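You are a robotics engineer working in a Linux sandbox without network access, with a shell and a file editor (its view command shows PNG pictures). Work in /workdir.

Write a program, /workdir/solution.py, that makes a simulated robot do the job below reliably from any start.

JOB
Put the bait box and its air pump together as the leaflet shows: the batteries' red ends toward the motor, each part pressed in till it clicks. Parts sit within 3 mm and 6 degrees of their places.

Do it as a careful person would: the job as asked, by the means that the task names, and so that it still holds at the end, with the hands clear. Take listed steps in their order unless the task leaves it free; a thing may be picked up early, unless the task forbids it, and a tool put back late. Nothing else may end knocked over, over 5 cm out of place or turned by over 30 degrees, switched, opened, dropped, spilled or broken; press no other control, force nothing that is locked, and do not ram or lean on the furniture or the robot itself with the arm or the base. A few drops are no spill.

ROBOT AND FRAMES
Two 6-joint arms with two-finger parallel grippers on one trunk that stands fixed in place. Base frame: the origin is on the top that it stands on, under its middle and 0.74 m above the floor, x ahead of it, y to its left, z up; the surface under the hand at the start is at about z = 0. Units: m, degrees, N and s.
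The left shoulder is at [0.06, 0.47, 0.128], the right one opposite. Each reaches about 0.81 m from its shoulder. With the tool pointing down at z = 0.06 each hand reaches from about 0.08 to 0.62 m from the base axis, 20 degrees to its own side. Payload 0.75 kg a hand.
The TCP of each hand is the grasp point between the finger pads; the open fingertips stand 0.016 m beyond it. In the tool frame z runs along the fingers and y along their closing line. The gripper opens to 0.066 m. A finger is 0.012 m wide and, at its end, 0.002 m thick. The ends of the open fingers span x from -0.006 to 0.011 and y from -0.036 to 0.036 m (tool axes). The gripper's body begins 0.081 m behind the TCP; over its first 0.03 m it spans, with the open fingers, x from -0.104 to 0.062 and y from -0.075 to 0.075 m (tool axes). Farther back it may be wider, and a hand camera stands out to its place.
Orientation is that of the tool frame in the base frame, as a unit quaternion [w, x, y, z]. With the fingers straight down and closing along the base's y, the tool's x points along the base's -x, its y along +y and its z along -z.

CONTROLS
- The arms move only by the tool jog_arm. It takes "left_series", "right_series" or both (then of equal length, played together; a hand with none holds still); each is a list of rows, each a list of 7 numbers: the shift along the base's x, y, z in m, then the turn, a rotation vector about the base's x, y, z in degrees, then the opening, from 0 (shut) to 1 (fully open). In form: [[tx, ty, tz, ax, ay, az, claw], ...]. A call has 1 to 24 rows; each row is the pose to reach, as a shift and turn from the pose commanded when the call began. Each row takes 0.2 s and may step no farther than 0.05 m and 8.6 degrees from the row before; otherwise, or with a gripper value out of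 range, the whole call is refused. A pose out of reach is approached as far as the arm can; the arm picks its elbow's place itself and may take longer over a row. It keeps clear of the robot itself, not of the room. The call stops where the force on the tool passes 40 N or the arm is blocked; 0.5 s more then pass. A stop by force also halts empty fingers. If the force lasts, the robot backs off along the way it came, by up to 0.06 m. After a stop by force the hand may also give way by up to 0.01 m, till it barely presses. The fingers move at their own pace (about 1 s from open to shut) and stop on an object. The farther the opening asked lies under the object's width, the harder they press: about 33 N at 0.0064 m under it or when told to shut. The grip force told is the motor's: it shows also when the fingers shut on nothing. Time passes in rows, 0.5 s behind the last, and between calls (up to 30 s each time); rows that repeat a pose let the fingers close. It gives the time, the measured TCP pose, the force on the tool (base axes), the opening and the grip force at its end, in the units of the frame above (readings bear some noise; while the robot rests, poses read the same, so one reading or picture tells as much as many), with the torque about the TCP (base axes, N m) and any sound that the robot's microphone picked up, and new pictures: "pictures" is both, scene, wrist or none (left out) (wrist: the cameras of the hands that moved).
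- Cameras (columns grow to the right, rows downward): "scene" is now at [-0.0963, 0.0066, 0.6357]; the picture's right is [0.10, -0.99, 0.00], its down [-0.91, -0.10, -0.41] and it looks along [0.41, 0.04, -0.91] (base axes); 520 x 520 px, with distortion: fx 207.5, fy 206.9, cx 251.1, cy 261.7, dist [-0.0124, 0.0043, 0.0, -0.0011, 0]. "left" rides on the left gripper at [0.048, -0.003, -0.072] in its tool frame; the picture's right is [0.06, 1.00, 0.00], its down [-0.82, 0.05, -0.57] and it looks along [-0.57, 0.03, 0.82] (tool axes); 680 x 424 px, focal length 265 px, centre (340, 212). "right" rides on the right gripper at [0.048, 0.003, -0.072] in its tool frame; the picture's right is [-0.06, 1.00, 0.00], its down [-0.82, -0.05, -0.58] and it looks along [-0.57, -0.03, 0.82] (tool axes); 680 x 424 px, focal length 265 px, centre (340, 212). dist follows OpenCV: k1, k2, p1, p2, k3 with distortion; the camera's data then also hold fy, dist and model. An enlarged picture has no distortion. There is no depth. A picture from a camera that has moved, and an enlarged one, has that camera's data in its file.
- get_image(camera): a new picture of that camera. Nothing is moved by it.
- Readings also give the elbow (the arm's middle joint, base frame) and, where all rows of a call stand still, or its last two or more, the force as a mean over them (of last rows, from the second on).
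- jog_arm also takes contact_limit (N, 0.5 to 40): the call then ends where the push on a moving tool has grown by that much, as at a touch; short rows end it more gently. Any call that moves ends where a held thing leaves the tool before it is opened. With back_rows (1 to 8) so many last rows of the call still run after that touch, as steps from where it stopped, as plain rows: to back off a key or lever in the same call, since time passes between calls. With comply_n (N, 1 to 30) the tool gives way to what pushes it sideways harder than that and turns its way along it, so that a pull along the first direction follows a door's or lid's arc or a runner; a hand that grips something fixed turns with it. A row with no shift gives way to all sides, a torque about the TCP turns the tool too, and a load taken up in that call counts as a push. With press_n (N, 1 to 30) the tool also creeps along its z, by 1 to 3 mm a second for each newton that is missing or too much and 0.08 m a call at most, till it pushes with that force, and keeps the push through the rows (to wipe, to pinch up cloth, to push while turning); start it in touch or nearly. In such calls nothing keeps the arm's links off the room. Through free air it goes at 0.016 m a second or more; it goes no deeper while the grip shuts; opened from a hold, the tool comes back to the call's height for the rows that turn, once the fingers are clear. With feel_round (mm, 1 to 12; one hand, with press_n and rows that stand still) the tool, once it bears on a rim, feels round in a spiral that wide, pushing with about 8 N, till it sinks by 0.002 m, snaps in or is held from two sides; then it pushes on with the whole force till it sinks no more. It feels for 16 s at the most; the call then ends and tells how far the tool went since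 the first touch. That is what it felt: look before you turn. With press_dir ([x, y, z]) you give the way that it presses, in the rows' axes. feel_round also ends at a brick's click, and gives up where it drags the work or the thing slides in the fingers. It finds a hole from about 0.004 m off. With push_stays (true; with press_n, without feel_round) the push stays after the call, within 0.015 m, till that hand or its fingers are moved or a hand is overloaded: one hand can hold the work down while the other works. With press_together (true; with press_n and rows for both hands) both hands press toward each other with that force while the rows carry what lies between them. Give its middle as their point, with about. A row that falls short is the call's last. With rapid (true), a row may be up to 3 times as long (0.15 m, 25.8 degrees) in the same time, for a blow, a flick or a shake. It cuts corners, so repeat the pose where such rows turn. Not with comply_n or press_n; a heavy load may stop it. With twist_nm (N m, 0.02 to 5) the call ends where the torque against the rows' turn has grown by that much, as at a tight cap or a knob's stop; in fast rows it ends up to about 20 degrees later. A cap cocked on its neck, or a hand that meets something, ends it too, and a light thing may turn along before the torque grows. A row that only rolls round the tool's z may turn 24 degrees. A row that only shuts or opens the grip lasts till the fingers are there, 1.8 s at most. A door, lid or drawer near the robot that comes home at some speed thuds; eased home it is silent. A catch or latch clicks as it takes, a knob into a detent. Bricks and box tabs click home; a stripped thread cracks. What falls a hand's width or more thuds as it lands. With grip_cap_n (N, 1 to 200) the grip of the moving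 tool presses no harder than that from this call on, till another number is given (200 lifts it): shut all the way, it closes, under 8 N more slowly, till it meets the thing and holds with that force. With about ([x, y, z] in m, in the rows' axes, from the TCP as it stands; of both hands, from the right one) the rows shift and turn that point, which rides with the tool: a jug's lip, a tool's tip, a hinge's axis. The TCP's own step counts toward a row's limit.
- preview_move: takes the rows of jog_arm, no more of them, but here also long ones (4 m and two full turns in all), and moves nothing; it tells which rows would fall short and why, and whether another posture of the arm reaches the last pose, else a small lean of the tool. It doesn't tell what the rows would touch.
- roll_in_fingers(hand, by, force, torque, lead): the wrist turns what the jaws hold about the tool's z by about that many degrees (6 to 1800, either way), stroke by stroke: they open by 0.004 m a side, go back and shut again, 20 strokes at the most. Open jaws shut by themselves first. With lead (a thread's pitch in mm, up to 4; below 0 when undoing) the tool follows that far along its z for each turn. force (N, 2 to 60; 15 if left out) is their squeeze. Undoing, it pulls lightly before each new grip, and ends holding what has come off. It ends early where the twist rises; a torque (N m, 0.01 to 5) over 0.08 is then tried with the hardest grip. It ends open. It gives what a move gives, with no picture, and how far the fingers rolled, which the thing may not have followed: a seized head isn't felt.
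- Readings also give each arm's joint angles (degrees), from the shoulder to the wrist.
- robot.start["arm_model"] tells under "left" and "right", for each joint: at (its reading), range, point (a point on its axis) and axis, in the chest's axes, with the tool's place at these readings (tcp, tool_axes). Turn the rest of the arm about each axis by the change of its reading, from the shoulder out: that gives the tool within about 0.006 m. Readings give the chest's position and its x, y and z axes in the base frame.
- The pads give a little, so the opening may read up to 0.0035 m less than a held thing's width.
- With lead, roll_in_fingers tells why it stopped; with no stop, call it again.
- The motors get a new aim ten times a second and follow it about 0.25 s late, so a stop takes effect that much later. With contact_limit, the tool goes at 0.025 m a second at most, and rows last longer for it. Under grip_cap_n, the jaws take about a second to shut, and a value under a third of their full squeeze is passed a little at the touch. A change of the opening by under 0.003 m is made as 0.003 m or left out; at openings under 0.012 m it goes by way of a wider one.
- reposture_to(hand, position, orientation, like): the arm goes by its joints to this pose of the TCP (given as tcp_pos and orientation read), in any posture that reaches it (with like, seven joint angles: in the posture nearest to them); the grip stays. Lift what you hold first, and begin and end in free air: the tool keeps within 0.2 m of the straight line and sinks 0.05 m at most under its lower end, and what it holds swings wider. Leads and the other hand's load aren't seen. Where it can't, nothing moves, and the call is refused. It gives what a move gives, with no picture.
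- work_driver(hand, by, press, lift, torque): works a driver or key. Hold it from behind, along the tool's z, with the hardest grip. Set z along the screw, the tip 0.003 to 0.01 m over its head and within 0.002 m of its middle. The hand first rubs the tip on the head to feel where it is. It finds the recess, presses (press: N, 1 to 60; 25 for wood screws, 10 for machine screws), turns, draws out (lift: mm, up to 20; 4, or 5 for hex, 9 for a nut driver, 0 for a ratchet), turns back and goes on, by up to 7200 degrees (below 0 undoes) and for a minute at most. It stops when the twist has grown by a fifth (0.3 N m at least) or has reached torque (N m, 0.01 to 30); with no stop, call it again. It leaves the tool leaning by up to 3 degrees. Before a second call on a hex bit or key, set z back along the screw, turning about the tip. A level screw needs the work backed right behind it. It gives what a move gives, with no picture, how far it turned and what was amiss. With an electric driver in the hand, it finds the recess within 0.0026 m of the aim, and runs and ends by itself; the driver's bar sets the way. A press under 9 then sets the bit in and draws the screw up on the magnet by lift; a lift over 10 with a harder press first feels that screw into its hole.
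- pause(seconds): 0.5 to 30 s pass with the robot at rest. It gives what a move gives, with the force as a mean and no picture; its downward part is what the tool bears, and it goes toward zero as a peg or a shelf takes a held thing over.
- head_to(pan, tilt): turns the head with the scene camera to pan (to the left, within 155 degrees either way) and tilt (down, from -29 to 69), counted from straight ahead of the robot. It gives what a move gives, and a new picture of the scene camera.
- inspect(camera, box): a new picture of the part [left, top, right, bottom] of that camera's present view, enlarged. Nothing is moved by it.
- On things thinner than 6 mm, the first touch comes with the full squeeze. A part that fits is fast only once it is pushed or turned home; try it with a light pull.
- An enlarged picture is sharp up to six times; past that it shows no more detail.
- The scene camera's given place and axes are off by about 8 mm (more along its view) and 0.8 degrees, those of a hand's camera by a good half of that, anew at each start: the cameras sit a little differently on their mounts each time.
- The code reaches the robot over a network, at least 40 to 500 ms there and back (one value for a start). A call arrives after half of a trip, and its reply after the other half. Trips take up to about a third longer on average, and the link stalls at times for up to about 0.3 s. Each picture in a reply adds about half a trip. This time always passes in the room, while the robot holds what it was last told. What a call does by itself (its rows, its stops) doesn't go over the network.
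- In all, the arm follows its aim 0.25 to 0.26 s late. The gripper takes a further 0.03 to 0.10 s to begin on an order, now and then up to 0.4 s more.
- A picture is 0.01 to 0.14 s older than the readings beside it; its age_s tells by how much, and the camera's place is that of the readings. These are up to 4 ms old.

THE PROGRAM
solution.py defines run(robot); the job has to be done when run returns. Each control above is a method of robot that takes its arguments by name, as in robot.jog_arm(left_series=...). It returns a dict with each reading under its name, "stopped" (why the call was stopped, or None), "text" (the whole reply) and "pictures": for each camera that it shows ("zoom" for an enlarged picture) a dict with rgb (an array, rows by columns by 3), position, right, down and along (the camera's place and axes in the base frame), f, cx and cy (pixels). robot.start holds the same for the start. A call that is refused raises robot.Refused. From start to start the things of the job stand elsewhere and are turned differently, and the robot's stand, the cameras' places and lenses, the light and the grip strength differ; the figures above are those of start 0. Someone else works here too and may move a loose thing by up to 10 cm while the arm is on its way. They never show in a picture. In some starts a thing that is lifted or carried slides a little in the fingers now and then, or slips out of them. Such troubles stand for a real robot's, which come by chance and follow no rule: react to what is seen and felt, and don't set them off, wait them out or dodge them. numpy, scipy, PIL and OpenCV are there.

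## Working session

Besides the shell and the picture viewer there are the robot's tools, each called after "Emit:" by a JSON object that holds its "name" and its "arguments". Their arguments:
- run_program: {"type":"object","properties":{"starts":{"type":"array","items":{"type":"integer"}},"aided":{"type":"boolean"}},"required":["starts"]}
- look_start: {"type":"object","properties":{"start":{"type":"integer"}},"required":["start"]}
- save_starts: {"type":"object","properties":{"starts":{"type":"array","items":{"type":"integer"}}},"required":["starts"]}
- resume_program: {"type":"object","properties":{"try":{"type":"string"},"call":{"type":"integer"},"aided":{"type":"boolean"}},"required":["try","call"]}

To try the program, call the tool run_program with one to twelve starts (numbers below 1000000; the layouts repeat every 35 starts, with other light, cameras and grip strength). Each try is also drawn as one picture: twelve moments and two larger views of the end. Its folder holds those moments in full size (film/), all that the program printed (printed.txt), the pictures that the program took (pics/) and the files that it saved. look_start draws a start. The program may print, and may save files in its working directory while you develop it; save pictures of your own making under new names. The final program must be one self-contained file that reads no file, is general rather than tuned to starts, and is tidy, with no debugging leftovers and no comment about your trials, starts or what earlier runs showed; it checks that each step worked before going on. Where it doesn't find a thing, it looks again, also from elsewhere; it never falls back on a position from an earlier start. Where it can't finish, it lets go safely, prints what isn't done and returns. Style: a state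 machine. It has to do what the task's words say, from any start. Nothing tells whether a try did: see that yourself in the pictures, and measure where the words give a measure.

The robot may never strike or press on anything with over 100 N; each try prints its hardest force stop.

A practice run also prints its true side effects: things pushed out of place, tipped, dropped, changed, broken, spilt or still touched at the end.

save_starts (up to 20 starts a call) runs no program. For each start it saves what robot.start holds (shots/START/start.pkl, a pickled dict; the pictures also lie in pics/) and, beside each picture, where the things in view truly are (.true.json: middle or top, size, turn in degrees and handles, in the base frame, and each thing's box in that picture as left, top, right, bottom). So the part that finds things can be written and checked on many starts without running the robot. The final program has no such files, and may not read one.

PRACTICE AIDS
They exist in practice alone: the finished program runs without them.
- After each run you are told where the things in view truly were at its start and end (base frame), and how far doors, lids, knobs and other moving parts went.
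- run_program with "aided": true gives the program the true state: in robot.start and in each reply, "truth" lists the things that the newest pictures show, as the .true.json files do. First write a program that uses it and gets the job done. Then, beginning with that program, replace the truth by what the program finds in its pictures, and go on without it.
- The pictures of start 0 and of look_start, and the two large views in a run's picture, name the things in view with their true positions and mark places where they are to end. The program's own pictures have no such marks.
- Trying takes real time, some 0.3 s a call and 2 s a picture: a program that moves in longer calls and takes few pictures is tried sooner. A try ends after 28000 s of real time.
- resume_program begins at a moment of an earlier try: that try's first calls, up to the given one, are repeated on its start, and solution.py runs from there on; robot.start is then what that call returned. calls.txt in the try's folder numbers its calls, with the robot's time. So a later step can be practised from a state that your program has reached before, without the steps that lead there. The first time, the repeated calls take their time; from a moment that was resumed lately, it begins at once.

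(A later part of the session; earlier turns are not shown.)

```bash
cd /workdir && cat src/h_find.py src/i_cell.py
```

```text
# ---------------------------------------------------------------- finding things by colour and shape

LEVELS = {PALE: (0.6, 1.2, 1.8), DARK: (1.2,)}
ROUGHLY = spread((6 * MM, 6 * MM, 8 * MM), (1 * DEG, 1 * DEG, 8 * DEG))


def bulk(body):
    return max(body.solids, key=lambda solid: solid.half.prod())


class Search:
    """Looks for a group of bodies in a view by sliding drawings of it over the patches of its main colour.

    The bodies are given in the frame of the first; the rests are the poses it may have, but for its place on the table.
    """

    def __init__(self, view, bodies, rests, others):
        self.view, self.bodies, self.rests, self.others = view, bodies, rests, others
        self.main = bulk(bodies[0])
        self.height = carry(rests[0], self.main.frame[:3, 3])[2]
        self.stride = int(np.clip(np.median(self.main.half) * view.focal / max(view.eye[2], 0.15) / 14, 2, 6))
        self.pixels = view.grid(self.stride)
        self.logs = view.logs[self.pixels[..., 1], self.pixels[..., 0]]
        self.free = self.unexplained()

    def unexplained(self):
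        """Where in the picture no known thing could hide the bodies or be taken for them."""
        view, key = self.view, self.main.colour
        rays = view.rays(self.pixels)
        depth, colour = (a.reshape(rays.shape[:2]) for a in cast([*self.others, *view.robot], view.eye, rays.reshape(-1, 3)))
        above = view.eye[2] + np.minimum(depth, 9) * rays[..., 2] > self.height + self.main.half.min()
        taken = np.isin(colour, [key, ROBOT] if key in VIVID else [PALE, DARK, ROBOT]) | (above & (colour != NOTHING))
        taken = cv2.dilate(np.uint8(taken), None, iterations=1 if key in VIVID else 12 // self.stride)
        return view.over_table(self.pixels, self.height * (key in VIVID)) & (taken == 0)

    def maps(self, level):
        """For each telling colour of the bodies: 1 where it shows, -1 where it doesn't, 0 where that is unknown."""
        levels = {solid.colour: 0 for body in self.bodies for solid in body.solids if solid.colour in VIVID}
        levels[self.main.colour] = level
        return {colour: np.float32(np.sign(tint(self.logs, colour) - least) * self.free) for colour, least in levels.items()}

    def patches(self, shown):
        """The middles and the bounds of the largest patches."""
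        closed = cv2.morphologyEx(np.uint8(shown > 0), cv2.MORPH_CLOSE, None)
        stats, middles = (table[1:] for table in cv2.connectedComponentsWithStats(closed)[2:])
        depths = self.view.project(self.view.at_height(middles * self.stride, self.height))[1]
        areas = stats[:, 4] * (self.stride * depths / self.view.focal) ** 2
        return [(middles[k] * self.stride, (stats[k, :2], stats[k, :2] + stats[k, 2:4])) for k in np.argsort(-areas)[:4]
                if areas[k] > 0.8 * np.sort(self.main.half)[1:].prod() and stats[k, 4] > 20]

    def slide(self, frame, pixel, maps, bounds):
        """Draw the bodies at a pixel and slide the drawing over a patch; gives the best score and its pixel."""
        bodies = [body.at(self.placed(frame, pixel) @ body.frame) for body in self.bodies]
        outline = self.view.project(np.vstack([body.corners() for body in bodies]))[0] / self.stride
        first, last = np.floor(outline.min(0)).astype(int) - 4, np.ceil(outline.max(0)).astype(int) + 5
        if (last - first).max() > 250:
            return -1, pixel
        rays = self.view.rays(self.view.grid(self.stride, first, last))
        drawn = cast(bodies, self.view.eye, rays.reshape(-1, 3))[1].reshape(rays.shape[:2])
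        ring = cv2.dilate(np.uint8(drawn == self.main.colour), None, iterations=3) & (drawn == NOTHING)
        corner, end = bounds[0] - (last - first), bounds[1] + (last - first)

        def overlap(image, drawing):
            part = cv2.warpAffine(np.float32(image), np.c_[np.eye(2), -corner], tuple(map(int, end - corner)))
            return cv2.matchTemplate(part, np.float32(drawing), cv2.TM_CCORR)

        def mean(total, drawing):
            return total / np.maximum(overlap(self.free, drawing), drawing.sum() / 2 + 1)

        within = sum(overlap(shown, drawn == colour) for colour, shown in maps.items())
        scores = (mean(within, np.isin(drawn, list(maps))) - mean(overlap(maps[self.main.colour], ring), ring)) / 2
        _, score, _, place = cv2.minMaxLoc(scores)
        return score, pixel + (corner + place - first) * self.stride

    def placed(self, frame, pixel):
        centre = carry(frame, self.main.frame[:3, 3])
        return shifted(frame, self.view.at_height(pixel, centre[2]) - centre)

    def sightings(self):
        """The likeliest poses with their scores, best first."""
        result = []
        for maps in map(self.maps, LEVELS.get(self.main.colour, (0,))):
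            for middle, bounds in self.patches(maps[self.main.colour]):
                trials = [(0, middle, rest) for rest in self.rests]
                for count in (12, 6, 4):
                    trials = [(*self.slide(rest, pixel, maps, bounds), rest) for _, pixel, rest in trials]
                    trials = sorted(trials, key=lambda trial: -trial[0])[:count]
                result += [(score, self.placed(rest, pixel)) for score, pixel, rest in trials]
        return sorted(result, key=lambda sighting: -sighting[0])[:16]

    def best(self, share=0.7):
        """The resting pose whose outline fits best, or None if too small a share of it fits."""
        best, merit, ranked = None, 0, self.sightings()
        least = 0.08 if self.main.colour in VIVID else 0.18
        for score, frame in ranked:
            if score > max(0.65 * share, ranked[0][0] - 0.15):
                first, *riders = [body.at(frame @ body.frame) for body in self.bodies]
                result = fit([first], frame, np.linalg.inv(ROUGHLY), [self.view], self.others + riders)
                if result.share > share and result.length > least and result.share + score > merit:
                    pixel = self.view.project(carry(result.frame, self.main.frame[:3, 3]))[0]
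                    best = self.placed(pose(axes=turn(difference(result.frame, frame)[5] * Z)) @ frame, pixel)
                    merit = result.share + score
        return best


def likeliest(score, frames, shift, rotation):
    """The frame that scores best, found by scattering ever finer trials round the best ones so far."""
    random = np.random.default_rng(0)
    for width in (1, 0.7, 0.5, 0.35, 0.25, 0.1):
        frames = np.repeat(frames[np.argsort(-score(frames))[:40]], 50, axis=0)
        frames[1:, :3, 3] += width * shift * random.normal(size=(1999, 3))
        turns = Rotation.from_rotvec(width * rotation * random.normal(size=(1999, 3)))
        frames[1:, :3, :3] = turns.as_matrix() @ frames[1:, :3, :3]
    return frames[score(frames).argmax()]


def probe(view, image, points, beyond=0.0):
    """The values of an image of the view's size where these points lie."""
    pixels = view.project(points)[0]
    columns, rows = np.moveaxis(np.clip(np.rint(pixels), 0, view.size - 1).astype(int), -1, 0)
    return np.where(view.shows(pixels), image[rows, columns], beyond)


def find_leaflet(view):
    """The leaflet is where a line along its lower rim is pale, and a line just outside it is wood."""
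    board = SHAPES['leaflet'][0]
    rim = [(x, -1) for x in np.linspace(-1, 1, 21)] + [(x, z) for x in (-1, 1) for z in np.linspace(-0.9, -0.4, 6)]
    inner, outer = (carry(board.frame, [(x, -1, z) for x, z in rim] * (board.half + margin * (1 - Y)))
                    for margin in (-5 * MM, 7 * MM))
    pale, wood = (cv2.GaussianBlur(soft(2 * tint(view.logs, colour)), (0, 0), 1) for colour in (PALE, WOOD))

    def score(frames):
        return (probe(view, pale - wood, carry(frames, inner)) + probe(view, wood, carry(frames, outer))).mean(-1)

    grid = itertools.product(np.arange(0.35, 0.7, 0.008), np.arange(-0.2, 0.2, 0.015), range(-114, -65, 3))
    frames = np.array([pose((x, y, 0), turn(yaw * DEG * Z)) for x, y, yaw in grid])
    return likeliest(score, frames, 8 * MM * (1 - Z), 2 * DEG * Z)


def blue_rays(view):
    """For each of the largest blue patches: the points along its ray where the pipe's stone might be."""
    blue = (tint(view.logs, BLUE) > 0) & view.over_table(view.grid(1))
    stats, middles = (table[1:] for table in cv2.connectedComponentsWithStats(np.uint8(blue))[2:])
    heights = np.arange(0.005, 0.17, 0.002)[:, None]
    return [view.at_height(middles[k], heights) for k in np.argsort(-stats[:, 4])[:3] if stats[k, 4] > 60]


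def near_pale(view, depth, others):
    """An image that is one on pale pixels and fades beside them; one half where other things could be the cause."""
    rays = view.rays(view.grid(4))
    colours = cast([*others, *view.robot], view.eye, rays.reshape(-1, 3))[1].reshape(rays.shape[:2])
    unknown = cv2.dilate(np.uint8(np.isin(colours, [PALE, DARK, WOOD, ROBOT])), None, iterations=2)
    unknown = (cv2.resize(unknown, view.rgb.shape[1::-1]) > 0) | ~view.over_table(view.grid(1))
    gaps = cv2.distanceTransform(np.uint8((tint(view.logs, PALE) < 0.3) | unknown), cv2.DIST_L2, 3)
    return np.where(unknown, 0.5, np.exp(-gaps * depth / view.focal / 0.012))


def find_fallen_pipe(views, ray, others):
    """The pipe in any attitude: its stone is where the ray looks blue in the second view, the rest on pale pixels."""
    blue = probe(views[1], cv2.GaussianBlur(soft(2 * tint(views[1].logs, BLUE)), (0, 0), 4), ray)
    if blue.max() < 0.3:
        return None
    stone = ray[blue.argmax()]
    images = [near_pale(view, view.project(stone)[1], others) for view in views]
    spine = np.array([*((0, 0, z) for z in range(25, 120, 15)), *((0, y, 121) for y in range(0, 70, 8)), (0, 66, 105)])

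    def score(frames):
        points = carry(frames, spine * MM)
        seen = sum(probe(view, image, points, 0.5) for view, image in zip(views, images))
        return (seen + 100 * np.minimum(points[..., 2], 0)).mean(-1) - (norm(frames[:, :3, 3] - stone) / 0.03) ** 2

    frames = np.array([pose(stone, axes) for axes in Rotation.random(20000, 0).as_matrix()])
    middle = likeliest(score, frames, 3 * MM, 6 * DEG) @ pose((0, 0.02, 0.088))
    mount = pose((0, -0.02, -0.1))
    prior = np.linalg.inv(spread(4 * MM, 5 * DEG))
    result = fit([Body('pipe', SHAPES['pipe'], middle @ mount)], middle, prior, views, others)
    return result.frame @ mount if result.share > 0.72 and result.length > 0.3 else None


# ---------------------------------------------------------------- the table as the robot knows it

POSES = {
    'box': turned([pose()], range(0, 180, 15)),
    'lid': turned([pose()]),
    'pump': turned([*RESTS['pump'], pose(0.02 * Z, turn(-90 * DEG * X))]),
    'cover': turned([pose()], range(0, 180, 15)),
    'plug': [pose()],
    'battery': turned(RESTS['battery']),
    'pipe': turned([IN_STAND]),
}
ANYWHERE = spread((20 * MM, 20 * MM, 0.2 * MM), (0.15 * DEG, 0.15 * DEG, 5 * DEG))
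LET_GO = spread((2 * MM, 2 * MM, 1.5 * MM), 2 * DEG)
JOSTLED = spread((1.5 * MM, 1.5 * MM, 0), (0, 0, 1 * DEG))
GRIPPED = spread(2 * MM, 2.5 * DEG)
SLIDING = spread((1.5 * MM, 0.3 * MM, 1.5 * MM), (0.7 * DEG, 4 * DEG, 0.7 * DEG))
ASTRAY = spread(5 * MM, 6 * DEG)
TILES = (((0.04, 0.64), (-0.24, 0.24)), ((0.04, 0.64), (0.12, 0.56)), ((0.04, 0.64), (-0.50, -0.08)))
STATIONS = (((0.26, 0.30, 0.27), -50), ((0.28, 0.17, 0.25), -100), ((0.36, 0.25, 0.26), -10))
LOOKOUTS = (((0.45, 0.30, 0.22), -90), ((0.16, 0.16, 0.25), -90), ((0.26, 0.10, 0.23), -50), ((0.45, 0.40, 0.22), -30))
PARKED = ((0.30, 0.47, 0.28), 0)


class Cell:
    """The things on the table, the ways to see them, and the arms' ways between them."""

    def __init__(self, robot):
        self.rig = Rig(robot)
        names = 'box lid pump cover plug battery battery pipe stand leaflet'.split()
        self.things = [Thing(self.rig.belief, name) for name in names]
        self.box, self.lid, *_, self.pipe, self.stand, self.leaflet = self.things
        self.parts = self.things[:-2]
        for part in self.parts:
            part.pivot = HOLDS[part.name][0].frame[:3, 3] * (part is not self.box)
        self.stand.hang(self.pipe, inverse(IN_STAND), spread(0, 0))
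        self.abroad = list(self.rig.arms)

    def named(self, name):
        return [thing for thing in self.things if thing.name == name]

    def bodies(self, *left_out):
        return [thing.body for thing in self.things if thing.root.found and thing not in left_out] + FIXTURES

    def marker(self, thing):
        """The part by which a thing is best known: a closed box shows mostly its lid."""
        return self.lid if thing is self.box and self.lid.seated else thing

    def missing(self):
        return [part for part in self.parts if part.root is part and not part.found]

    def study(self, view):
        """Fit the known parts to a view; tells for each if it is there, or None if the view can't tell."""
        verdicts = dict.fromkeys(self.parts)
        for part in self.parts * 2:
            if part.root.found and verdicts[part] is None:
                verdicts[part] = self.rig.measure(part, part.body, view, self.bodies(part))
                part.doubted = part.doubted if verdicts[part] is None else not verdicts[part]
        return verdicts

    def refit(self, part, view):
        """Try to find a part that has slid or tilted from where it was believed to be; None if the view can't tell."""
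        pivot, others = carry(part.frame, part.pivot), self.bodies(part)
        axis = next((arm.tool for arm in self.rig.arms if arm.load is part), part).frame[:3, 1]
        mount = pose(-pivot) @ part.frame
        starts = [pose(pivot, turn(angle * DEG * axis)) for angle in (0, 15, -15, 30, -30)]
        fits = [fit([part.body.at(start @ mount)], start, np.linalg.inv(ASTRAY), [view], others) for start in starts]
        best = max(fits, key=lambda result: result.share * result.length)
        if best.share < 0.7 or best.length < 0.06:
            return False
        if axis @ np.linalg.inv(best.evidence + np.linalg.inv(ASTRAY))[3:, 3:] @ axis > (2.5 * DEG) ** 2:
            return None
        part.put(part.parent, best.frame @ mount, ASTRAY)
        part.doubted = not self.rig.measure(part, part.body, view, others, search=False)
        return not part.doubted

    def locate(self, thing, view, closer=True):
        """Look for a thing anywhere in a view, and more closely if the view cuts it off."""
        marker = self.marker(thing)
        riders = [other for other in self.things if other.root is thing and other is not marker]
        group = [other.body.at(inverse(marker.frame) @ other.frame) for other in (marker, *riders)]
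        view.frame = view.camera.frame
        frame = Search(view, group, POSES[thing.name] if marker is thing else turned([marker.seat]), self.bodies()).best()
        if frame is None:
            return
        shell = marker.body.at(frame).shell()
        if view.shows(view.project(shell)[0]).mean() < 0.9:
            if closer and view.camera is self.rig.scene:
                self.locate(thing, self.rig.scene_view(shell, margin=20), closer=False)
            return
        if marker is self.box and frame[:3, 0] @ thing.frame[:3, 0] < 0:
            frame = frame @ pose(axes=turn(np.pi * Z))
        thing.hang(None, frame @ inverse(marker.frame) @ thing.frame, ANYWHERE + (thing is self.pipe) * LET_GO)
        thing.found, marker.doubted = True, False
        thing.found = bool(self.rig.measure(marker, marker.body, view, self.bodies(marker), search=False))

    def locate_fallen_pipe(self, view):
        """Look for the pipe in any attitude, in a hand's view and from above at once."""
        pipe = self.pipe
        for ray in blue_rays(view):
            views = [view, self.rig.scene_view(ray, margin=45)]
            if (frame := find_fallen_pipe(views, ray, self.bodies())) is not None:
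                pipe.hang(None, frame, ASTRAY)
                verdicts = [self.rig.measure(pipe, pipe.body, view, self.bodies(), search=False) for view in views]
                pipe.found, pipe.doubted = any(verdicts), False
                return

    def discover(self, view):
        for part in self.missing():
            self.locate(part, view)
        if not self.pipe.root.found and self.stand.parent is None and view.camera is not self.rig.scene:
            self.locate_fallen_pipe(view)

    def scan(self):
        """Go over the whole table with the scene camera, for parts that have gone and for missing ones."""
        views = [self.rig.scene_view(np.array([(x, y, 0) for x in xs for y in ys]), margin=0) for xs, ys in TILES]
        for view in views:
            self.study(view)
        for part in self.parts:
            part.found &= part.parent is not None or not self.marker(part).doubted
        for view in views:
            self.discover(view)

    def examine(self, view, part):
        """Study a view, and look harder for the one part that matters now."""
        verdicts = self.study(view)
        if verdicts[part] is False:
            verdicts[part] = self.refit(part, view)
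        elif verdicts[part] is None and any(arm.load is part for arm in self.rig.arms):
            verdicts[part] = self.refit(part, view) or None
        return verdicts

    def overhead(self, *things):
        return self.rig.scene_view(np.vstack([thing.body.shell() for thing in things]))

    def look(self, arm, part, *others):
        """Measure a part by a hand's camera; from above too if that fails, or to see other things with it."""
        verdicts = self.examine(self.rig.hand_view(arm), part)
        if others or not verdicts[part]:
            view = self.overhead(part, *others)
            for thing, verdict in (self.study(view) if verdicts[part] else self.examine(view, part)).items():
                verdicts[thing] = max(verdicts[thing], verdict, key=(None, False, True).index)
                thing.doubted &= not verdicts[thing]
        return verdicts

    def travel(self, arm, goal, then=None):
        """Bring a hand to the goal, if the robot allows that and the pose that is to follow."""
        postures = route(arm, goal, self.bodies(arm.load))
        if then is not None and not arm.reaches([*postures, arm.posture_for(then)]):
            arm.shunned.append((then, np.inf))
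            raise OutOfReach(f'the {arm.side} arm would fall short')
        if arm not in self.abroad:
            self.abroad.append(arm)
        arm.drive(postures)
        if arm.load:
            arm.load.loosen(SLIDING)

    def station(self, arm, position, yaw):
        """A pose given for the left arm, or its mirror image for the right one."""
        side = np.sign(arm.kinematics.shoulder[1])
        return pose(np.array(position) * (1, side, 1), pointing(side * yaw * DEG))

    def make_way(self, working=None):
        """Park the arms that are not at work."""
        for arm in [arm for arm in self.abroad if arm is not working]:
            self.travel(arm, self.station(arm, *PARKED))
            self.abroad.remove(arm)

    def tour(self, arm, stations):
        """Views of the table from those stations that the hand can safely take."""
        self.make_way(arm)
        for goal in (self.station(arm, *station) for station in stations):
            if np.isfinite(strain(arm, goal)) and arm_clearance(arm, goal, hand_balls(OPEN), self.bodies()) > 0.02:
                with suppress(OutOfReach):
                    self.travel(arm, goal, then=goal)
                    yield self.rig.hand_view(arm)

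    def calibrate(self, arm):
        """Learn where the hand's camera sits from the fingertips, and the joints' errors from the parts."""
        for view in self.tour(arm, STATIONS):
            if not np.any(arm.camera.colour_cast):
                view.balance()
            mask, view.masked = view.masked, 0 * view.masked
            self.rig.measure(arm.tool, Body('fingers', arm.fingers(), arm.tool.frame), view, [], share=0.8)
            view.masked = mask
            self.study(view)
            self.discover(view)
```

```bash
cd /workdir && cat src/j_job.py
```

```text
# ---------------------------------------------------------------- the job as a state machine

State = Enum('State', 'SURVEY CHOOSE SEARCH TAKE CARRY SET_DOWN INSERT PUSH CHECK PRESS RECOVER FINISH DONE')

# The narrow passages on a part's way in: the height over its seat to aim from, and the height to feed it down to.
PASSAGES = {'lid': [(11, 2)], 'pump': [(8, 1)], 'battery': [(24, 14)], 'cover': [(38, 28), (24, 14)],
            'pipe': [(75, 58), (16, 5)], 'plug': [(12, 3)]}
THROUGH = 2.5 * MM
# How far over its seat a part may stand, and how far it may lean, when only the click is wanting.
PROUD = {'lid': (4, 5), 'pump': (3, 5), 'battery': (9, 5), 'cover': (4, 5), 'pipe': (6, 9), 'plug': (4, 5)}
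# Along x and y and about z: how far a seat may be from where it is seen, and the play that a part has in it.
BIAS, WINDOW = np.array([1.2 * MM, 1.2 * MM, 0.6 * DEG]), np.array([1 * MM, 1 * MM, 1 * DEG])
GENTLE, FIRM = 6, 34
CATCHES_PER_HOLD = 7
# How often a state may be tried for one part before the job is given up.
PATIENCE = {State.SEARCH: 8, State.CHOOSE: 30, State.TAKE: 16, State.INSERT: 50, State.PRESS: 8}


def misfit(part, frame):
    """How a part stands to a frame, in that frame's axes: the shift of its pivot, and its turn."""
    relative = inverse(frame) @ part.frame
    rotation = turn_vector(relative[:3, :3]) * {'battery': 1 - X, 'plug': 1 - Z}.get(part.name, 1)
    return carry(relative, part.pivot) - part.pivot, rotation


def best_dodge(catches):
    """The offset from the seat as seen that is likeliest to let a part in, given the offsets at which it has caught."""
    biases = np.random.default_rng(len(catches)).normal(size=(1000, 3)) * BIAS

    def chances(offsets):
        return np.exp(-0.5 * norm((np.array(offsets)[:, None] - biases) / WINDOW) ** 2)

    return biases[(chances(biases) @ (1 - 0.9 * chances(catches)).prod(0)).argmax()]


class Job:
    """Each state is a method that does one piece of the work, checks it and names the next state."""

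    def __init__(self, robot):
        self.cell = Cell(robot)
        self.rig = self.cell.rig
        self.visits, self.trouble = Counter(), None
        self.part = self.arm = self.hold = self.goal = self.lid_seat = None
        self.box_moves, self.presses, self.mishaps, self.clicks, self.catches = 0, 0, 0, 0, []

    def run(self):
        state = State.SURVEY
        while state is not State.DONE and self.mishaps < 12:
            self.visits[state] += 1
            if state in PATIENCE and any(self.visits[tried] > limit for tried, limit in PATIENCE.items()):
                state = State.FINISH
            try:
                state = getattr(self, state.name.lower())()
            except (Trouble, np.linalg.LinAlgError) as trouble:
                self.trouble, self.mishaps, state = trouble, self.mishaps + 1, State.RECOVER
        left = [part.name for name in SEATS for part in self.cell.named(name) if not part.seated]
        print(f'Not clicked in: {", ".join(left)}. Last trouble: {self.trouble}.' if left else 'All parts are clicked in.')

    # ------------------------------------------------------------ what the states share

    @property
    def parent(self):
        return self.cell.named(SEATS[self.part.name][0])[0]

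    @property
    def target(self):
        """Where the part in work is to go: its seat as that now stands, or a place on the table."""
        return self.goal if self.part.seat is None else self.parent.frame @ self.part.seat

    @property
    def height(self):
        return misfit(self.part, self.target)[0][2]

    @property
    def real_hold(self):
        return replace(self.hold, frame=inverse(self.part.place))

    def over_target(self, rise):
        """The tool's pose that holds the part so high over its target, and aside of where it has caught."""
        x, y, yaw = best_dodge(self.catches) if self.catches else (0, 0, 0)
        aside = pose(self.part.pivot + (x, y, 0), turn(yaw * Z)) @ pose(-self.part.pivot)
        return shifted(self.target @ aside, rise * Z) @ inverse(self.part.place)

    def lose(self, part):
        part.put(None, part.frame, ANYWHERE)
        part.found, part.seated = False, False

    def watch(self, *others):
        """Measure the held part and what is to take it; tells if that is where it was thought to be."""
        cell = self.cell
        for _ in range(2):
            verdicts = cell.look(self.arm, self.part, *others)
            if not verdicts[self.part]:
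                raise Trouble(f'the {self.part.name} is not seen in the hand')
            seen = verdicts[self.parent], verdicts[cell.marker(cell.box)]
            if True in seen or False not in seen:
                return True
            cell.box.loosen(16 * JOSTLED)
            others = [cell.box]
        return False

    def feed(self, rise, force, beyond):
        clicked = self.arm.sink(self.over_target(rise), force, beyond)
        self.cell.box.loosen(JOSTLED)
        self.part.loosen(SLIDING)
        if clicked:
            self.part.put(self.arm.tool, self.target, LET_GO)
        else:
            self.watch()
        return clicked

    def in_mouth(self):
        (shift, rotation), (height, lean) = misfit(self.part, self.target), PROUD[self.part.name]
        return norm(shift[:2]) < 3 * MM and shift[2] < height * MM and norm(rotation) < lean * DEG

    def note_catch(self):
        """Keep in mind where the part has caught on an edge; after many catches, give up this hold."""
        shift, rotation = misfit(self.part, self.target)
        self.catches.append((*shift[:2], rotation[2]))
        self.trouble = f'the {self.part.name} caught on an edge'
        if len(self.catches) >= CATCHES_PER_HOLD:
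            self.arm.shunned.append((self.target @ self.hold.frame, 3))
            raise Trouble(self.trouble)

    def draw_back(self, above=None):
        """Raise the part till all of it is over a passage, by default the last one."""
        above = above or PASSAGES[self.part.name][-1][0] * MM
        rise = max(above - self.height, 0) + 0.004 + 0.06 * norm(misfit(self.part, self.target)[1][:2])
        self.arm.move(shifted(self.arm.tool.frame, rise * Z), pace=0.005)
        self.part.loosen(SLIDING)

    def let_go(self, parent):
        arm, part = self.arm, self.part
        part.put(parent, part.frame, LET_GO)
        arm.load = None
        arm.grip(self.hold.width + 0.012)
        arm.move(arm.tool.frame @ STAND_OFF)
        arm.grip(OPEN)

    def lift_clear(self):
        """Raise the load straight up till it is clear of everything."""
        arm, rises = self.arm, np.arange(0, 0.11, 0.01)
        gaps = clearance(arm.load.body.shell() + rises[:, None, None] * Z, 0, self.cell.bodies(arm.load), ample=0.02)
        arm.move(shifted(arm.tool.frame, rises[gaps.argmax()] * Z), pace=0.008)

    def aim_at_table(self):
        """Make the nearest place where the hand can lay the part down its target."""
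        arm, part, held, bodies = self.arm, self.part, [self.real_hold], self.cell.bodies(self.part)
        places, tolls = free_places(part.name, bodies, *RELAY_GRID)
        costs = effort([arm], held, places).ravel() + tolls + 5 * norm(places[:, :3, 3] - part.frame[:3, 3])
        nearest = np.argsort(costs)[:40]
        costs = costs[nearest] + effort([arm], held, places[nearest], bodies).ravel()
        if np.isinf(costs.min(initial=np.inf)):
            raise Trouble(f'there is no place to lay the {part.name} down')
        part.seat, self.goal, self.catches = None, places[nearest[costs.argmin()]], []

    def free_seats(self, part):
        """The seats that a part may go to; one that already lies in a seat keeps it."""
        if part.parent or part is self.cell.lid:
            return [part.seat if part.parent else self.lid_seat]
        taken = [other.seat[:3, 3] for other in self.cell.named(part.name) if other.seated]
        return [seat for slot in SEATS[part.name][1] for seat in slot if all(norm(seat[:3, 3] - spot) > MM for spot in taken)]

    def begin(self, part, transfer, seat):
        self.part, self.arm, self.hold, self.goal = part, transfer.arm, transfer.hold, transfer.goal
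        part.seat, self.catches, self.presses, self.mishaps, self.clicks = seat, [], 0, 0, self.rig.clicks
        return State.TAKE

    # ------------------------------------------------------------ the states

    def survey(self):
        """Find everything, and learn the errors of the arms and the cameras."""
        self.cell.make_way()
        self.rig.turn_head(0, 58)
        self.cell.leaflet.put(None, find_leaflet(self.rig.overview), spread(0, 0))
        self.cell.leaflet.found = True
        self.cell.scan()
        for arm in self.rig.arms:
            self.cell.calibrate(arm)
        return State.SEARCH if self.cell.missing() else State.CHOOSE

    def search(self):
        """Look for what is missing: from where the hand is, from above with the arms away, then from elsewhere."""
        cell = self.cell
        for arm in cell.abroad:
            cell.discover(self.rig.hand_view(arm))
        if cell.missing():
            cell.make_way()
            cell.scan()
        for arm in self.rig.arms:
            for view in cell.tour(arm, STATIONS + LOOKOUTS) if cell.missing() and not arm.load else ():
                cell.study(view)
                cell.discover(view)
                if not cell.missing():
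                    break
        if cell.missing():
            self.trouble = f'the {cell.missing()[0].name} is not found'
        return State.CARRY if self.arm and self.arm.load else State.CHOOSE

    def choose(self):
        """Pick the next part in the leaflet's order, and the arm, the hold and the goal for it."""
        cell, box, arms = self.cell, self.cell.box, self.rig.arms
        name = next((name for name in SEATS if not all(part.seated for part in cell.named(name))), None)
        if name is None:
            return State.FINISH
        for thing in cell.parts:
            marker = cell.marker(thing)
            if not thing.parent and thing.found and marker.doubted and cell.study(cell.overhead(thing))[marker] is False:
                thing.found = False
                return State.SEARCH
        parts = [part for part in cell.named(name) if not part.seated and part.root.found]
        if not parts or not box.found:
            return State.SEARCH
        if name == 'lid':
            loose = [part.body for kind in SEATS for part in cell.named(kind) if part.found]
            transfer, self.lid_seat = best_site(arms, box.frame, loose, cell.bodies(*cell.parts), self.box_moves < 2)
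            if transfer.arm and not cell.lid.parent:
                self.box_moves += 1
                return self.begin(box, transfer, None)
        parts = [part for part in parts if part.parent] or parts
        seats = self.free_seats(parts[0])
        goals = [cell.named(SEATS[name][0])[0].frame @ seat for seat in seats]
        options = {part: next_transfer(arms, name, part.frame, goals, cell.bodies(part)) for part in parts}
        part, transfer = min(options.items(), key=lambda option: option[1].cost)
        if not transfer.arm:
            self.trouble = f'no hand can bring the {name} to its place'
            return State.FINISH
        return self.begin(part, transfer, next((seat for seat, goal in zip(seats, goals) if goal is transfer.goal), None))

    def take(self):
        """Close in on the part under the hand camera's eye, grip it and lift it."""
        cell, arm, part, hold = self.cell, self.arm, self.part, self.hold
        planned = part.frame

        def grasp(back=0.0):
            return part.frame @ hold.frame @ pose(-back * Z)

        def still_there():
            if cell.look(arm, part)[part] is False:
                self.lose(part)
            shift, rotation = misfit(part, planned)
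            return part.root.found and norm(shift) < 0.02 and norm(rotation) < 15 * DEG

        cell.make_way(arm)
        cell.travel(arm, grasp(0.07), then=grasp())
        if not still_there():
            return State.CHOOSE
        arm.grip(hold.opening)
        arm.move(grasp(0.034))
        if not still_there():
            raise Trouble(f'the {part.name} has moved')
        arm.settle(grasp(0.02), sideways=1.5 * MM, angle=1 * DEG)
        arm.settle(grasp(), sideways=1 * MM, upright=1.5 * MM, angle=1 * DEG)
        arm.grip(0)
        if abs(arm.read('grip_width') - hold.width) > min(0.005, 0.7 * hold.width):
            arm.shunned.append((grasp(), 2))
            part.doubted = True
            raise Trouble(f'the fingers missed the {part.name}')
        if cell.stand.parent is part:
            cell.stand.put(None, cell.stand.frame, spread(0, 0))
            cell.stand.found = True
        in_seat = part.parent and part.seat is not None
        part.put(arm.tool, part.frame, GRIPPED)
        arm.load = part
        if in_seat:
            self.draw_back()
            return State.INSERT
        upward = part.frame[:3, 2] if part is cell.pipe and part.frame[2, 2] > 0.9 else Z
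        arm.move(shifted(arm.tool.frame, hold.lift * upward), pace=0.01)
        part.loosen(SLIDING)
        cell.look(arm, part)
        return State.CARRY

    def carry(self):
        """Bring the part over its target; if the hold it really has won't do there, over a free place instead."""
        cell, arm, part = self.cell, self.arm, self.part
        if part.seat is not None and not cell.box.found:
            return State.SEARCH
        if (self.mishaps > 1 or len(self.catches) >= CATCHES_PER_HOLD
                or np.isinf(effort([arm], [self.real_hold], [self.target], cell.bodies(part)).min())):
            self.aim_at_table()
        cell.make_way(arm)
        cell.travel(arm, self.over_target(self.hold.lift + 0.015), then=self.over_target(0))
        if part.seat is None:
            return State.SET_DOWN
        cell.box.found = self.watch(cell.box)
        return State.INSERT if cell.box.found else State.SEARCH

    def set_down(self):
        """Lower the part till the table bears it; by feel alone if it can't be seen in the hand."""
        cell, arm, part = self.cell, self.arm, self.part
        seen = self.mishaps < 3 and cell.look(arm, part)[part]
        if seen:
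            arm.settle(self.over_target(0.008), sideways=1.5 * MM, angle=1 * DEG)
        if self.mishaps < 7:
            arm.sink(self.over_target(0), GENTLE, beyond=(6 if seen else 25) * MM)
        self.let_go(None)
        if not cell.look(arm, part)[part]:
            self.lose(part)
        return State.CHOOSE

    def insert(self):
        """Feed the part gently through the next narrow passage."""
        arm, part = self.arm, self.part
        ahead = [passage for passage in np.array(PASSAGES[part.name]) * MM if self.height > passage[1] + THROUGH]
        if not ahead:
            return State.PUSH
        above, through = ahead[0]
        arm.settle(self.over_target(np.clip(self.height, above, above + 0.008)), sideways=1 * MM)
        if not self.watch(self.cell.box):
            raise Trouble('the box is not where it was')
        arm.settle(self.over_target(above), sideways=0.5 * MM)
        if self.feed(through, GENTLE, 0):
            self.let_go(self.parent)
            return State.CHECK
        if self.height > through + THROUGH or norm(misfit(part, self.target)[1][:2]) > 4.5 * DEG:
            self.note_catch()
            self.draw_back(above)
        return State.INSERT

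    def push(self):
        """Push the part home in the grip, unless that would twist it; let go once it is in its seat's mouth."""
        part = self.part
        twists = part is self.cell.pipe and norm(self.hold.frame[:2, 3] - part.pivot[:2]) > 0.03
        if not (self.feed(0, GENTLE if twists else FIRM, 6 * MM) or self.in_mouth()):
            self.note_catch()
            self.draw_back()
            return State.INSERT
        self.let_go(self.parent)
        return State.CHECK

    def check(self):
        """Judge the part that was let go: it has to have clicked, and to be seen in its place."""
        cell, part = self.cell, self.part
        if cell.look(self.arm, part, cell.box)[part] is False:
            self.lose(part)
            return State.CHOOSE
        shift, rotation = misfit(part, self.target)
        if self.rig.clicks > self.clicks and norm(shift) < 3 * MM and norm(rotation) < 6 * DEG:
            part.seated, self.visits = True, Counter()
            return State.CHOOSE
        self.trouble = f'the {part.name} did not click in'
        return State.PRESS if self.in_mouth() and self.presses < 2 else State.CHOOSE

    def press(self):
        """Push the part home with the fingertips, which bear more than a grip does."""
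        cell, part, arms, choices = self.cell, self.part, self.rig.arms, PRESSES[self.part.name]
        self.presses += 1
        costs = effort(arms, choices, [self.target], cell.bodies(part))
        push = cheapest(arms, choices, costs + [[[arm is not self.arm]] for arm in arms], [self.target])
        if not push.arm:
            return State.CHOOSE
        arm = self.arm = push.arm

        def spot(rise):
            return shifted(self.target @ push.hold.frame, (self.height + rise) * Z)

        cell.make_way(arm)
        cell.travel(arm, spot(0.05), then=spot(0))
        if cell.look(arm, part)[part] is False:
            return State.CHECK
        arm.grip(push.hold.opening)
        arm.settle(spot(0.02), sideways=1.5 * MM)
        arm.settle(spot(0.006), sideways=1 * MM)
        arm.sink(spot(0), FIRM, beyond=0.01)
        arm.move(spot(0.06))
        arm.grip(OPEN)
        cell.box.loosen(JOSTLED)
        part.loosen(LET_GO)
        return State.CHECK

    def recover(self):
        """Get the hand clear after a mishap, and find out what it still holds."""
        arm = self.arm
        if arm is None:
            return State.SURVEY
        if arm.load and abs(arm.read('grip_width') - self.hold.width) > min(0.008, 0.7 * self.hold.width):
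            self.lose(arm.load)
            arm.load = None
        if arm.load and self.rig.clicks > self.clicks:
            self.let_go(self.parent)
            return State.CHECK
        if arm.load and self.mishaps > 4:
            self.part.seat, self.goal, self.catches = None, shifted(self.part.frame, -self.part.frame[2, 3] * Z), []
            return State.SET_DOWN
        if arm.load:
            self.lift_clear()
            return State.CARRY
        if arm.read('gripper_force') > 5:
            arm.grip(arm.read('grip_width') + 0.012)
        if arm.tool.frame[2, 3] < 0.2:
            arm.move(arm.tool.frame @ STAND_OFF)
        arm.grip(OPEN)
        return State.SEARCH if self.cell.missing() else State.CHOOSE

    def finish(self):
        """Lay down whatever is still held, and take the hands away."""
        if self.arm and self.arm.load:
            self.aim_at_table()
            return State.CARRY
        self.cell.make_way()
        return State.DONE


def run(robot):
    Job(robot).run()
```

View /workdir/v/a.png

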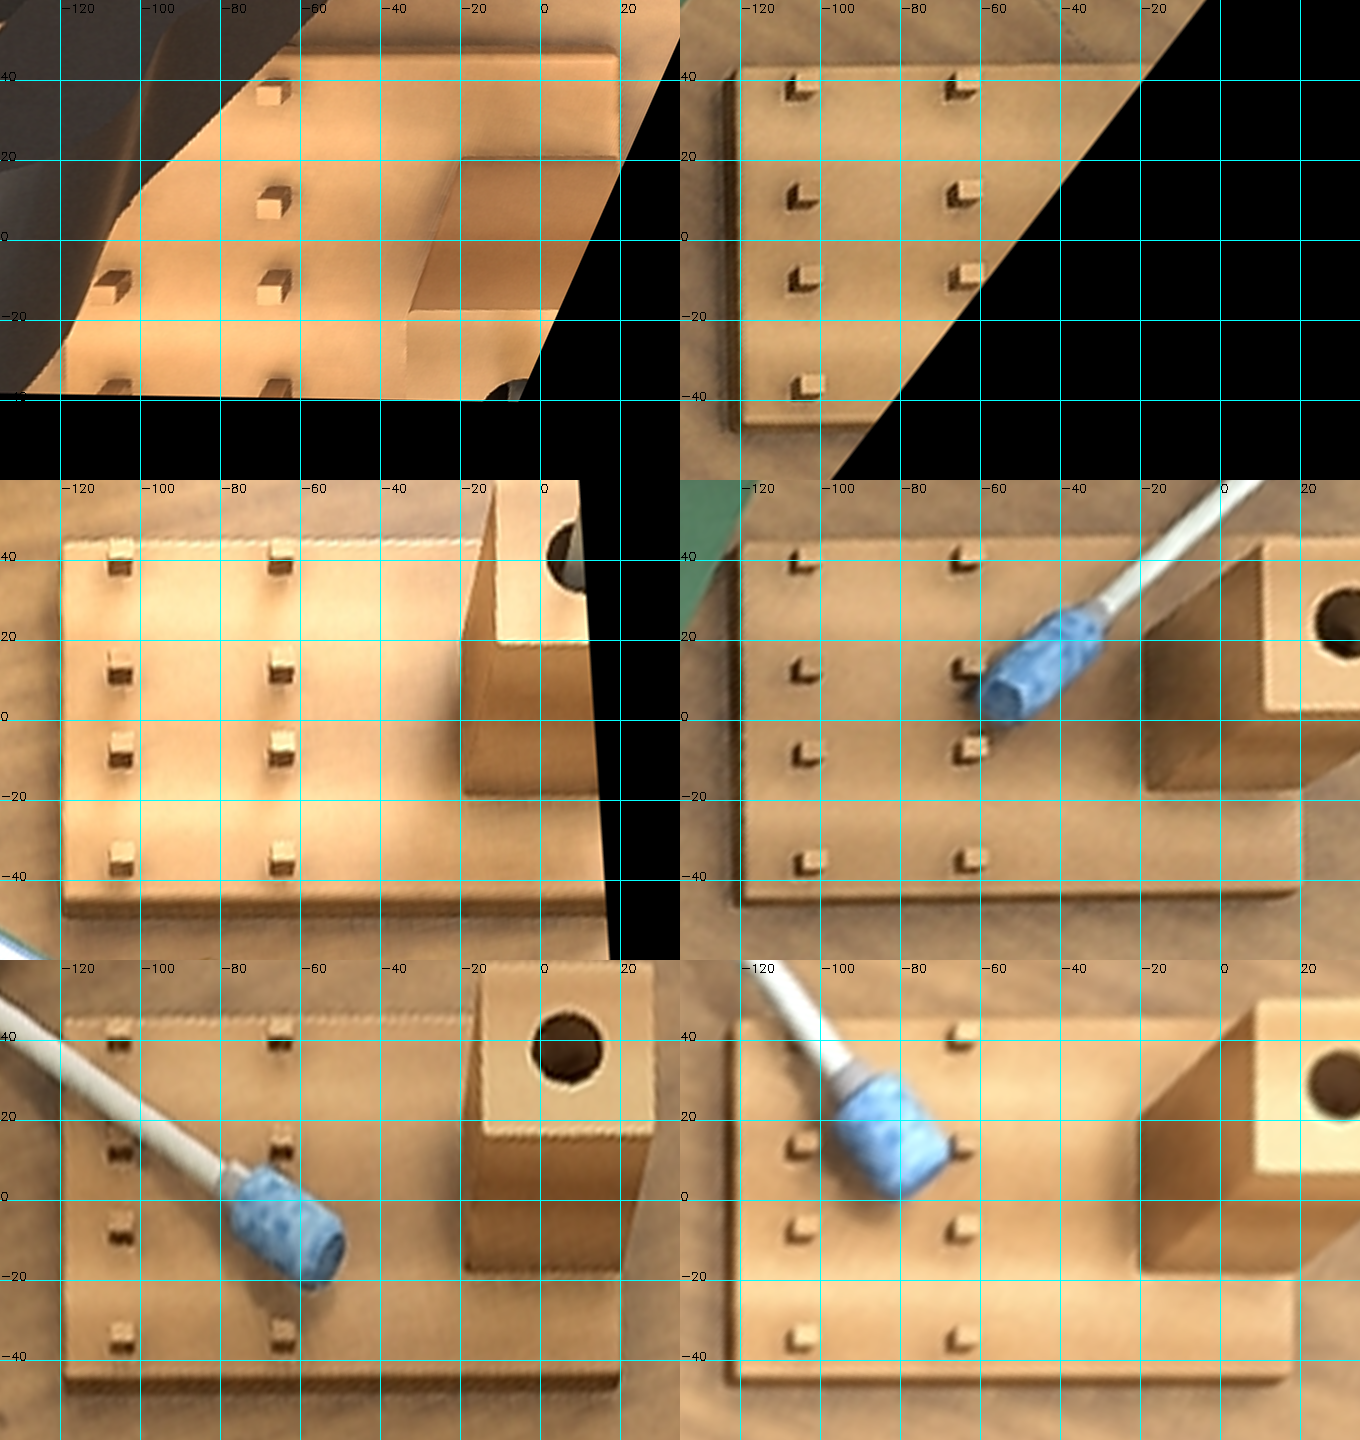

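```bash
cd /workdir && cat ex/drop.py ex/t42.py ex/t46.py ex/sub.py ex/lg.sh && cat ex/hook.py
```

```text
# ===== practice only: let chosen parts fall once while they are carried
_travel = Cell.travel
def travel(self, arm, goal, then=None):
    if 'drops' not in DEV:
        rs = DEV['rs'] = np.random.default_rng(int(abs(self.box.frame[0, 3]) * 1e7))
        DEV['drops'] = ['pipe', str(rs.choice(['pump', 'cover', 'plug', 'battery']))]
    if arm.load and arm.load.name in DEV['drops']:
        DEV['drops'].remove(arm.load.name)
        postures = route(arm, goal, self.bodies(arm.load))
        n = int(DEV['rs'].integers(0, min(6, len(postures))))
        if n: arm.drive(postures[:n])
        log('  FORCED DROP at', fmt(arm.load.frame))
        arm.grip(arm.read('grip_width') + 0.02); arm.grip(0)
        raise Trouble('dropped on purpose')
    return _travel(self, arm, goal, then)
Cell.travel = travel
exec(open('/workdir/ex/plan3.py').read().split("if sys.argv[0]")[0])
for s in map(int,sys.argv[1:]):
    job=setup(s); cell=job.cell; row,ok=play(job); print('%2d'%s,ok,' '.join(r for r in row if r[:3] in('pip','box')),end=' || '); rs=np.random.default_rng(s); out=[]
    for k in range(5):
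        while True:
            R=[*RESTS['pipe'],None,None][k]
            if R is None:
                R=pose(axes=turn(np.r_[rs.normal(size=2)*.35,0]))@RESTS['pipe'][k%2]; R=shifted(R,-cell.pipe.body.at(R).corners()[:,2].min()*Z)
            c=cell.stand.frame[:3,3]+(cell.box.frame[:3,3]-cell.stand.frame[:3,3])*rs.uniform(0,.6)
            f=pose(c*[1,1,0]+np.r_[rs.normal(size=2)*0.05,0],turn(rs.uniform(0,6.28)*Z))@R
            if clearance(cell.pipe.body.at(f).shell()[None],0,cell.bodies(cell.pipe),table=False)[0]>0.003: break
        cell.pipe.put(None,f,spread(0,0)); cell.pipe.seated=False
        row,ok=play(job); out.append(('' if ok else 'FAIL(%d,%d) '%tuple(carry(f,(0,.02,.1))[:2]/MM))+' '.join(r[3:] for r in row[:4]))
    print(' | '.join(out),flush=True)
exec(open('/workdir/ex/plan3.py').read().split("if sys.argv[0]")[0])
for s in map(int,sys.argv[1:]):
    job=setup(s); cell=job.cell; row,ok=play(job); rs=np.random.default_rng(s); out=[]
    plug=cell.named('plug')[0]
    for k in range(5):
        while True:
            R=[*RESTS['pipe'],None,None][k]
            if R is None:
                R=pose(axes=turn(np.r_[rs.normal(size=2)*.35,0]))@RESTS['pipe'][k%2]; R=shifted(R,-cell.pipe.body.at(R).corners()[:,2].min()*Z)
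            c=cell.stand.frame[:3,3]+(cell.box.frame[:3,3]-cell.stand.frame[:3,3])*rs.uniform(0,.6)
            f=pose(c*[1,1,0]+np.r_[rs.normal(size=2)*0.05,0],turn(rs.uniform(0,6.28)*Z))@R
            if clearance(cell.pipe.body.at(f).shell()[None],0,cell.bodies(cell.pipe),table=False)[0]>0.003: break
        B=cell.bodies(cell.pipe)
        free=effort(job.rig.arms,HOLDS['pipe'],[f]); full=effort(job.rig.arms,HOLDS['pipe'],[f],B)
        t=next_transfer(job.rig.arms,'pipe',f,[cell.named('pump')[0].frame@SEATS['pipe'][1][0][0]],B)
        if t.arm: continue
        print(s,k,'free',np.isfinite(free).sum(),'full',np.isfinite(full).sum(),np.argwhere(np.isfinite(full))[:,2], {b.name:int(np.isfinite(effort(job.rig.arms,HOLDS['pipe'],[f],[b])).sum()) for b in B if b.name in('box','lid','pump','stand','mount','pole','cover')}, 'dist box %d stand %d'%tuple(1000*b.distance(cell.pipe.body.at(f).shell()).min() for b in (cell.box.body,cell.stand.body)),flush=True)
def sub(path, *pairs):
    path='/workdir/'+path; s=open(path).read()
    for a,b in pairs:
        if a not in s: print('!!! NOT FOUND in',path,':',a[:90]); continue
        s=s.replace(a,b)
    open(path,'w').write(s)
def cut(path, first, last, new):
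    path='/workdir/'+path; s=open(path).read(); a=s.index(first); b=s.index(last,a) if last else len(s)
    open(path,'w').write(s[:a]+new+s[b:])
#!/bin/bash
# usage: lg.sh run_dir 'pattern' nth lines [looks]
L=runs/$1/log.txt; n=$(grep -n "$2" $L | sed -n "${3}p" | cut -d: -f1)
tail -n +$n $L | { if [ -z "$5" ]; then grep -v "^  look"; else cat; fi; } | cut -c1-${W:-170} | awk '/^    push/{if($2!="None")p=$0; c++; next} {if(c){print p " (" c ")"; c=0} print}' | head -$4


# ===== development hooks
import pickle, time, builtins, traceback
np.set_printoptions(precision=2, suppress=True, linewidth=220)
U = np.r_[[MM] * 3, [DEG] * 3]
NAMES = {'bait box': 'box', 'bait box lid': 'lid', 'air pump': 'pump', 'battery': 'battery', 'battery cover': 'cover', 'air pipe': 'pipe', 'hatch plug': 'plug'}
DEV = dict(n=0, calls=0, truth=None, notes=[])
def log(*a):
    with open('log.txt', 'a') as f: builtins.print(*a, file=f)
def print(*a):
    log(*a); builtins.print(*a)
def rest(name, t):
    c = np.array(t['centre']); R = turn(t['yaw'] * DEG * Z)
    if name == 'pump': R = R @ turn(90 * DEG * X); return pose(c - R @ [0, 0, 0.0275], R)
    if name == 'battery': return pose(c, R)
    if name == 'pipe': R = R @ turn(-3 * DEG * X); return pose(c - R @ [0, 0.0325, 0.07], R)
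    return pose(c * [1, 1, 0], R)
def overlay(view, bodies, others=()):
    im = view.rgb.copy()
    for b in bodies:
        e = visible_edges(view, [b], [o for o in [*bodies, *others] if o is not b])
        if len(e.points) == 0: continue
        pix, out, sc = e.projected(); off, s = e.candidates(5)
        ok = ((np.abs(off) < 2.2 * np.hypot(.5, .2 * MM * sc)[:, None]) & (s > .15)).any(1)
        for p, k in zip(pix, ok): cv2.circle(im, tuple(np.rint(p * 8).astype(int)), 8, (0, 255, 255) if k else (255, 0, 255), -1, cv2.LINE_AA, 3)
    return im
_fit = fit
def fit(bodies, frame, prior, *a, **k):
    r = _fit(bodies, frame, prior, *a, **k); d = difference(r.frame, frame)
    DEV['fit'] = '%.2f/%d d%.1f,%.1f x%d' % (r.share, r.length / MM, norm(d[:3]) / MM, norm(d[3:]) / DEG, d @ prior @ d); return r
_measure = Rig.measure
def measure(self, link, body, *a, **k):
    r = _measure(self, link, body, *a, **k)
    if k.get('again') is False: DEV['notes'].append('AGAIN')
    elif r is not None: DEV['notes'].append('%s%s %s' % ('' if r else 'NO-', body.name[:4], DEV['fit']))
    return r
Rig.measure = measure
def dump(self, view):
    DEV['n'] += 1; view.frame = view.camera.frame
    cam = next((a.side for a in self.rig.arms if a.camera is view.camera), 'scene')
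    log('  look %d %s:' % (DEV['n'], cam), '; '.join(DEV['notes'])); DEV['notes'] = []
    shown = [t for t in self.things if t.root.found]
    cv2.imwrite('o%03d.jpg' % DEV['n'], overlay(view, [t.body for t in shown], FIXTURES)[..., ::-1], [1, 88])
    pickle.dump(dict(rgb=cv2.imencode('.png', view.rgb)[1], focal=view.focal, centre=view.centre, frame=view.frame, masked=cv2.imencode('.png', view.masked)[1], cam=cam, things=[(t.name, t.frame) for t in shown],
                     tools={a.side: (a.tool.frame, a.read('grip_width')) for a in self.rig.arms}, robot=[(b.name, b.frame) for b in view.robot], truth=DEV['truth']), open('o%03d.pkl' % DEV['n'], 'wb'))
_study = Cell.study
def study(self, view, *a, **k):
    fits = _study(self, view, *a, **k); dump(self, view); return fits
Cell.study = study
_call = Rig.call
def call(self, control, **arguments):
    reply = _call(self, control, **arguments); DEV['calls'] += 1
    if reply.get('truth'): DEV['truth'] = reply['truth']
    extra = {k: v for k, v in reply.items() if k not in self.robot.start and k not in ('truth',) and 'allow a turn' not in k and 'mean force' not in k}
    opts = {k: v for k, v in arguments.items() if not k.endswith('_series') and k not in ('camera', 'box')}
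    if control == 'jog_arm' and (extra or reply['stopped'] or opts):
        side = 'left' if 'left_series' in arguments else 'right'
        log('  call %d t%.0f' % (DEV['calls'], reply['clock']), {k: np.round(v, 2).tolist() for k, v in opts.items()}, 'stopped:', reply['stopped'], extra, 'F', reply[side + '_force'], 'w', reply[side + '_grip_width'])
    return reply
Rig.call = call
_settle = Arm.settle
def settle(self, goal, *a, **k):
    n = DEV['calls']; e0 = difference(self.tool.frame, goal) / U; r = _settle(self, goal, *a, **k)
    log('  settle', DEV['calls'] - n, e0.round(1), '->', (difference(self.tool.frame, goal) / U).round(1)); return r
Arm.settle = settle
_drive = Arm.drive
def drive(self, postures, push=None):
    r = _drive(self, postures, push)
    if DEV.get('sink') is not None: log('    push', None if push is None else round(push, 1), (difference(self.tool.frame, DEV['sink']) / U).round(1), self.read('force'), self.read('grip_width'))
    return r
Arm.drive = drive
_sink = Arm.sink
def sink(self, goal, *a, **k):
    DEV['sink'] = goal
    try: return _sink(self, goal, *a, **k)
    finally: DEV['sink'] = None
Arm.sink = sink
def show_truth():
    log('  TRUTH', '; '.join('%s %s y%d t%d' % (t['name'], np.round(np.array(t['centre']) / MM).astype(int), t['yaw'], t['tilt']) for t in DEV['truth'] or [] if t['name'] in NAMES))

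def fmt(f): return '%s/%s' % (np.round(f[:3, 3] / MM).astype(int), np.round(turn_vector(f[:3, :3]) / DEG).astype(int))
_locate = Cell.locate
def locate(self, thing, view, *a, **k):
    t0 = time.time(); r = _locate(self, thing, view, *a, **k)
    log('  locate', thing.name, thing.found and fmt(thing.frame), '%.1fs' % (time.time() - t0)); 
    if thing.found or thing.name in DEV.setdefault('once', set()): dump(self, view)
    if thing.found: DEV.setdefault('once', set()).add(thing.name)
    return r
Cell.locate = locate
_refit = Cell.refit
def refit(self, part, view):
    f = part.frame; r = _refit(self, part, view); log('  refit', part.name, r, (difference(part.frame, f) / U).round(1)); dump(self, view); DEV['story'].append('refit' + '-+'[bool(r)]); return r
Cell.refit = refit
DEV['story'] = []
_watch = Job.watch
def watch(self, *a, **k):
    r = _watch(self, *a, **k); s, t = misfit(self.part, self.target)
    log('  misfit', (s / MM).round(1), (t / DEG).round(1), 'in hand', (difference(inverse(self.part.place), self.hold.frame) / U).round(1), 'w', self.arm.read('grip_width')); return r
Job.watch = watch
_draw = Job.note_catch
def note_catch(self, *a):
    s, t = misfit(self.part, self.target); DEV['story'].append('catch%d' % round(s[2] / MM)); return _draw(self, *a)
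Job.note_catch = note_catch
def wrap(name):
    method = getattr(Job, name)
    def wrapped(self):
        what = self.part.name if self.part else ''
        log('==', name.upper(), what, self.arm.side if self.arm else '', 'call', DEV['calls'], 't %.0f' % self.rig.readings['clock'], ('dodge %s' % (best_dodge(self.catches) / U[[0, 1, 5]])) if name == 'insert' and self.catches else '')
        if name == 'take':
            log('  hold', HOLDS[what].index(self.hold), 'from', fmt(self.part.frame), 'to', fmt(self.goal), 'seat' if self.part.seat is not None else 'table')
            DEV['story'].append('| %s(%s%d)' % (what, self.arm.side[0], HOLDS[what].index(self.hold)))
        elif name not in ('choose', 'carry', 'check', 'survey', 'insert', 'push'): DEV['story'].append(name)
        try: state = method(self)
        except Trouble as e:
            log('  TROUBLE', e); DEV['story'].append('!%s!' % str(e)[:70]); raise
        if name == 'check':
            s, t = misfit(self.part, self.target); log('  checked', self.part.seated, self.rig.clicks > self.clicks, (s / MM).round(1), (t / DEG).round(1))
        if name in ('check', 'set_down', 'search', 'survey'): show_truth()
        return state
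    setattr(Job, name, wrapped)
for _state in State:
    if _state is not State.DONE: wrap(_state.name.lower())
def run(robot):
    job = Job(robot)
    try: job.run()
    except Exception: print(traceback.format_exc()[-1500:])
    print(' '.join(DEV['story']), 'calls', DEV['calls'])
```

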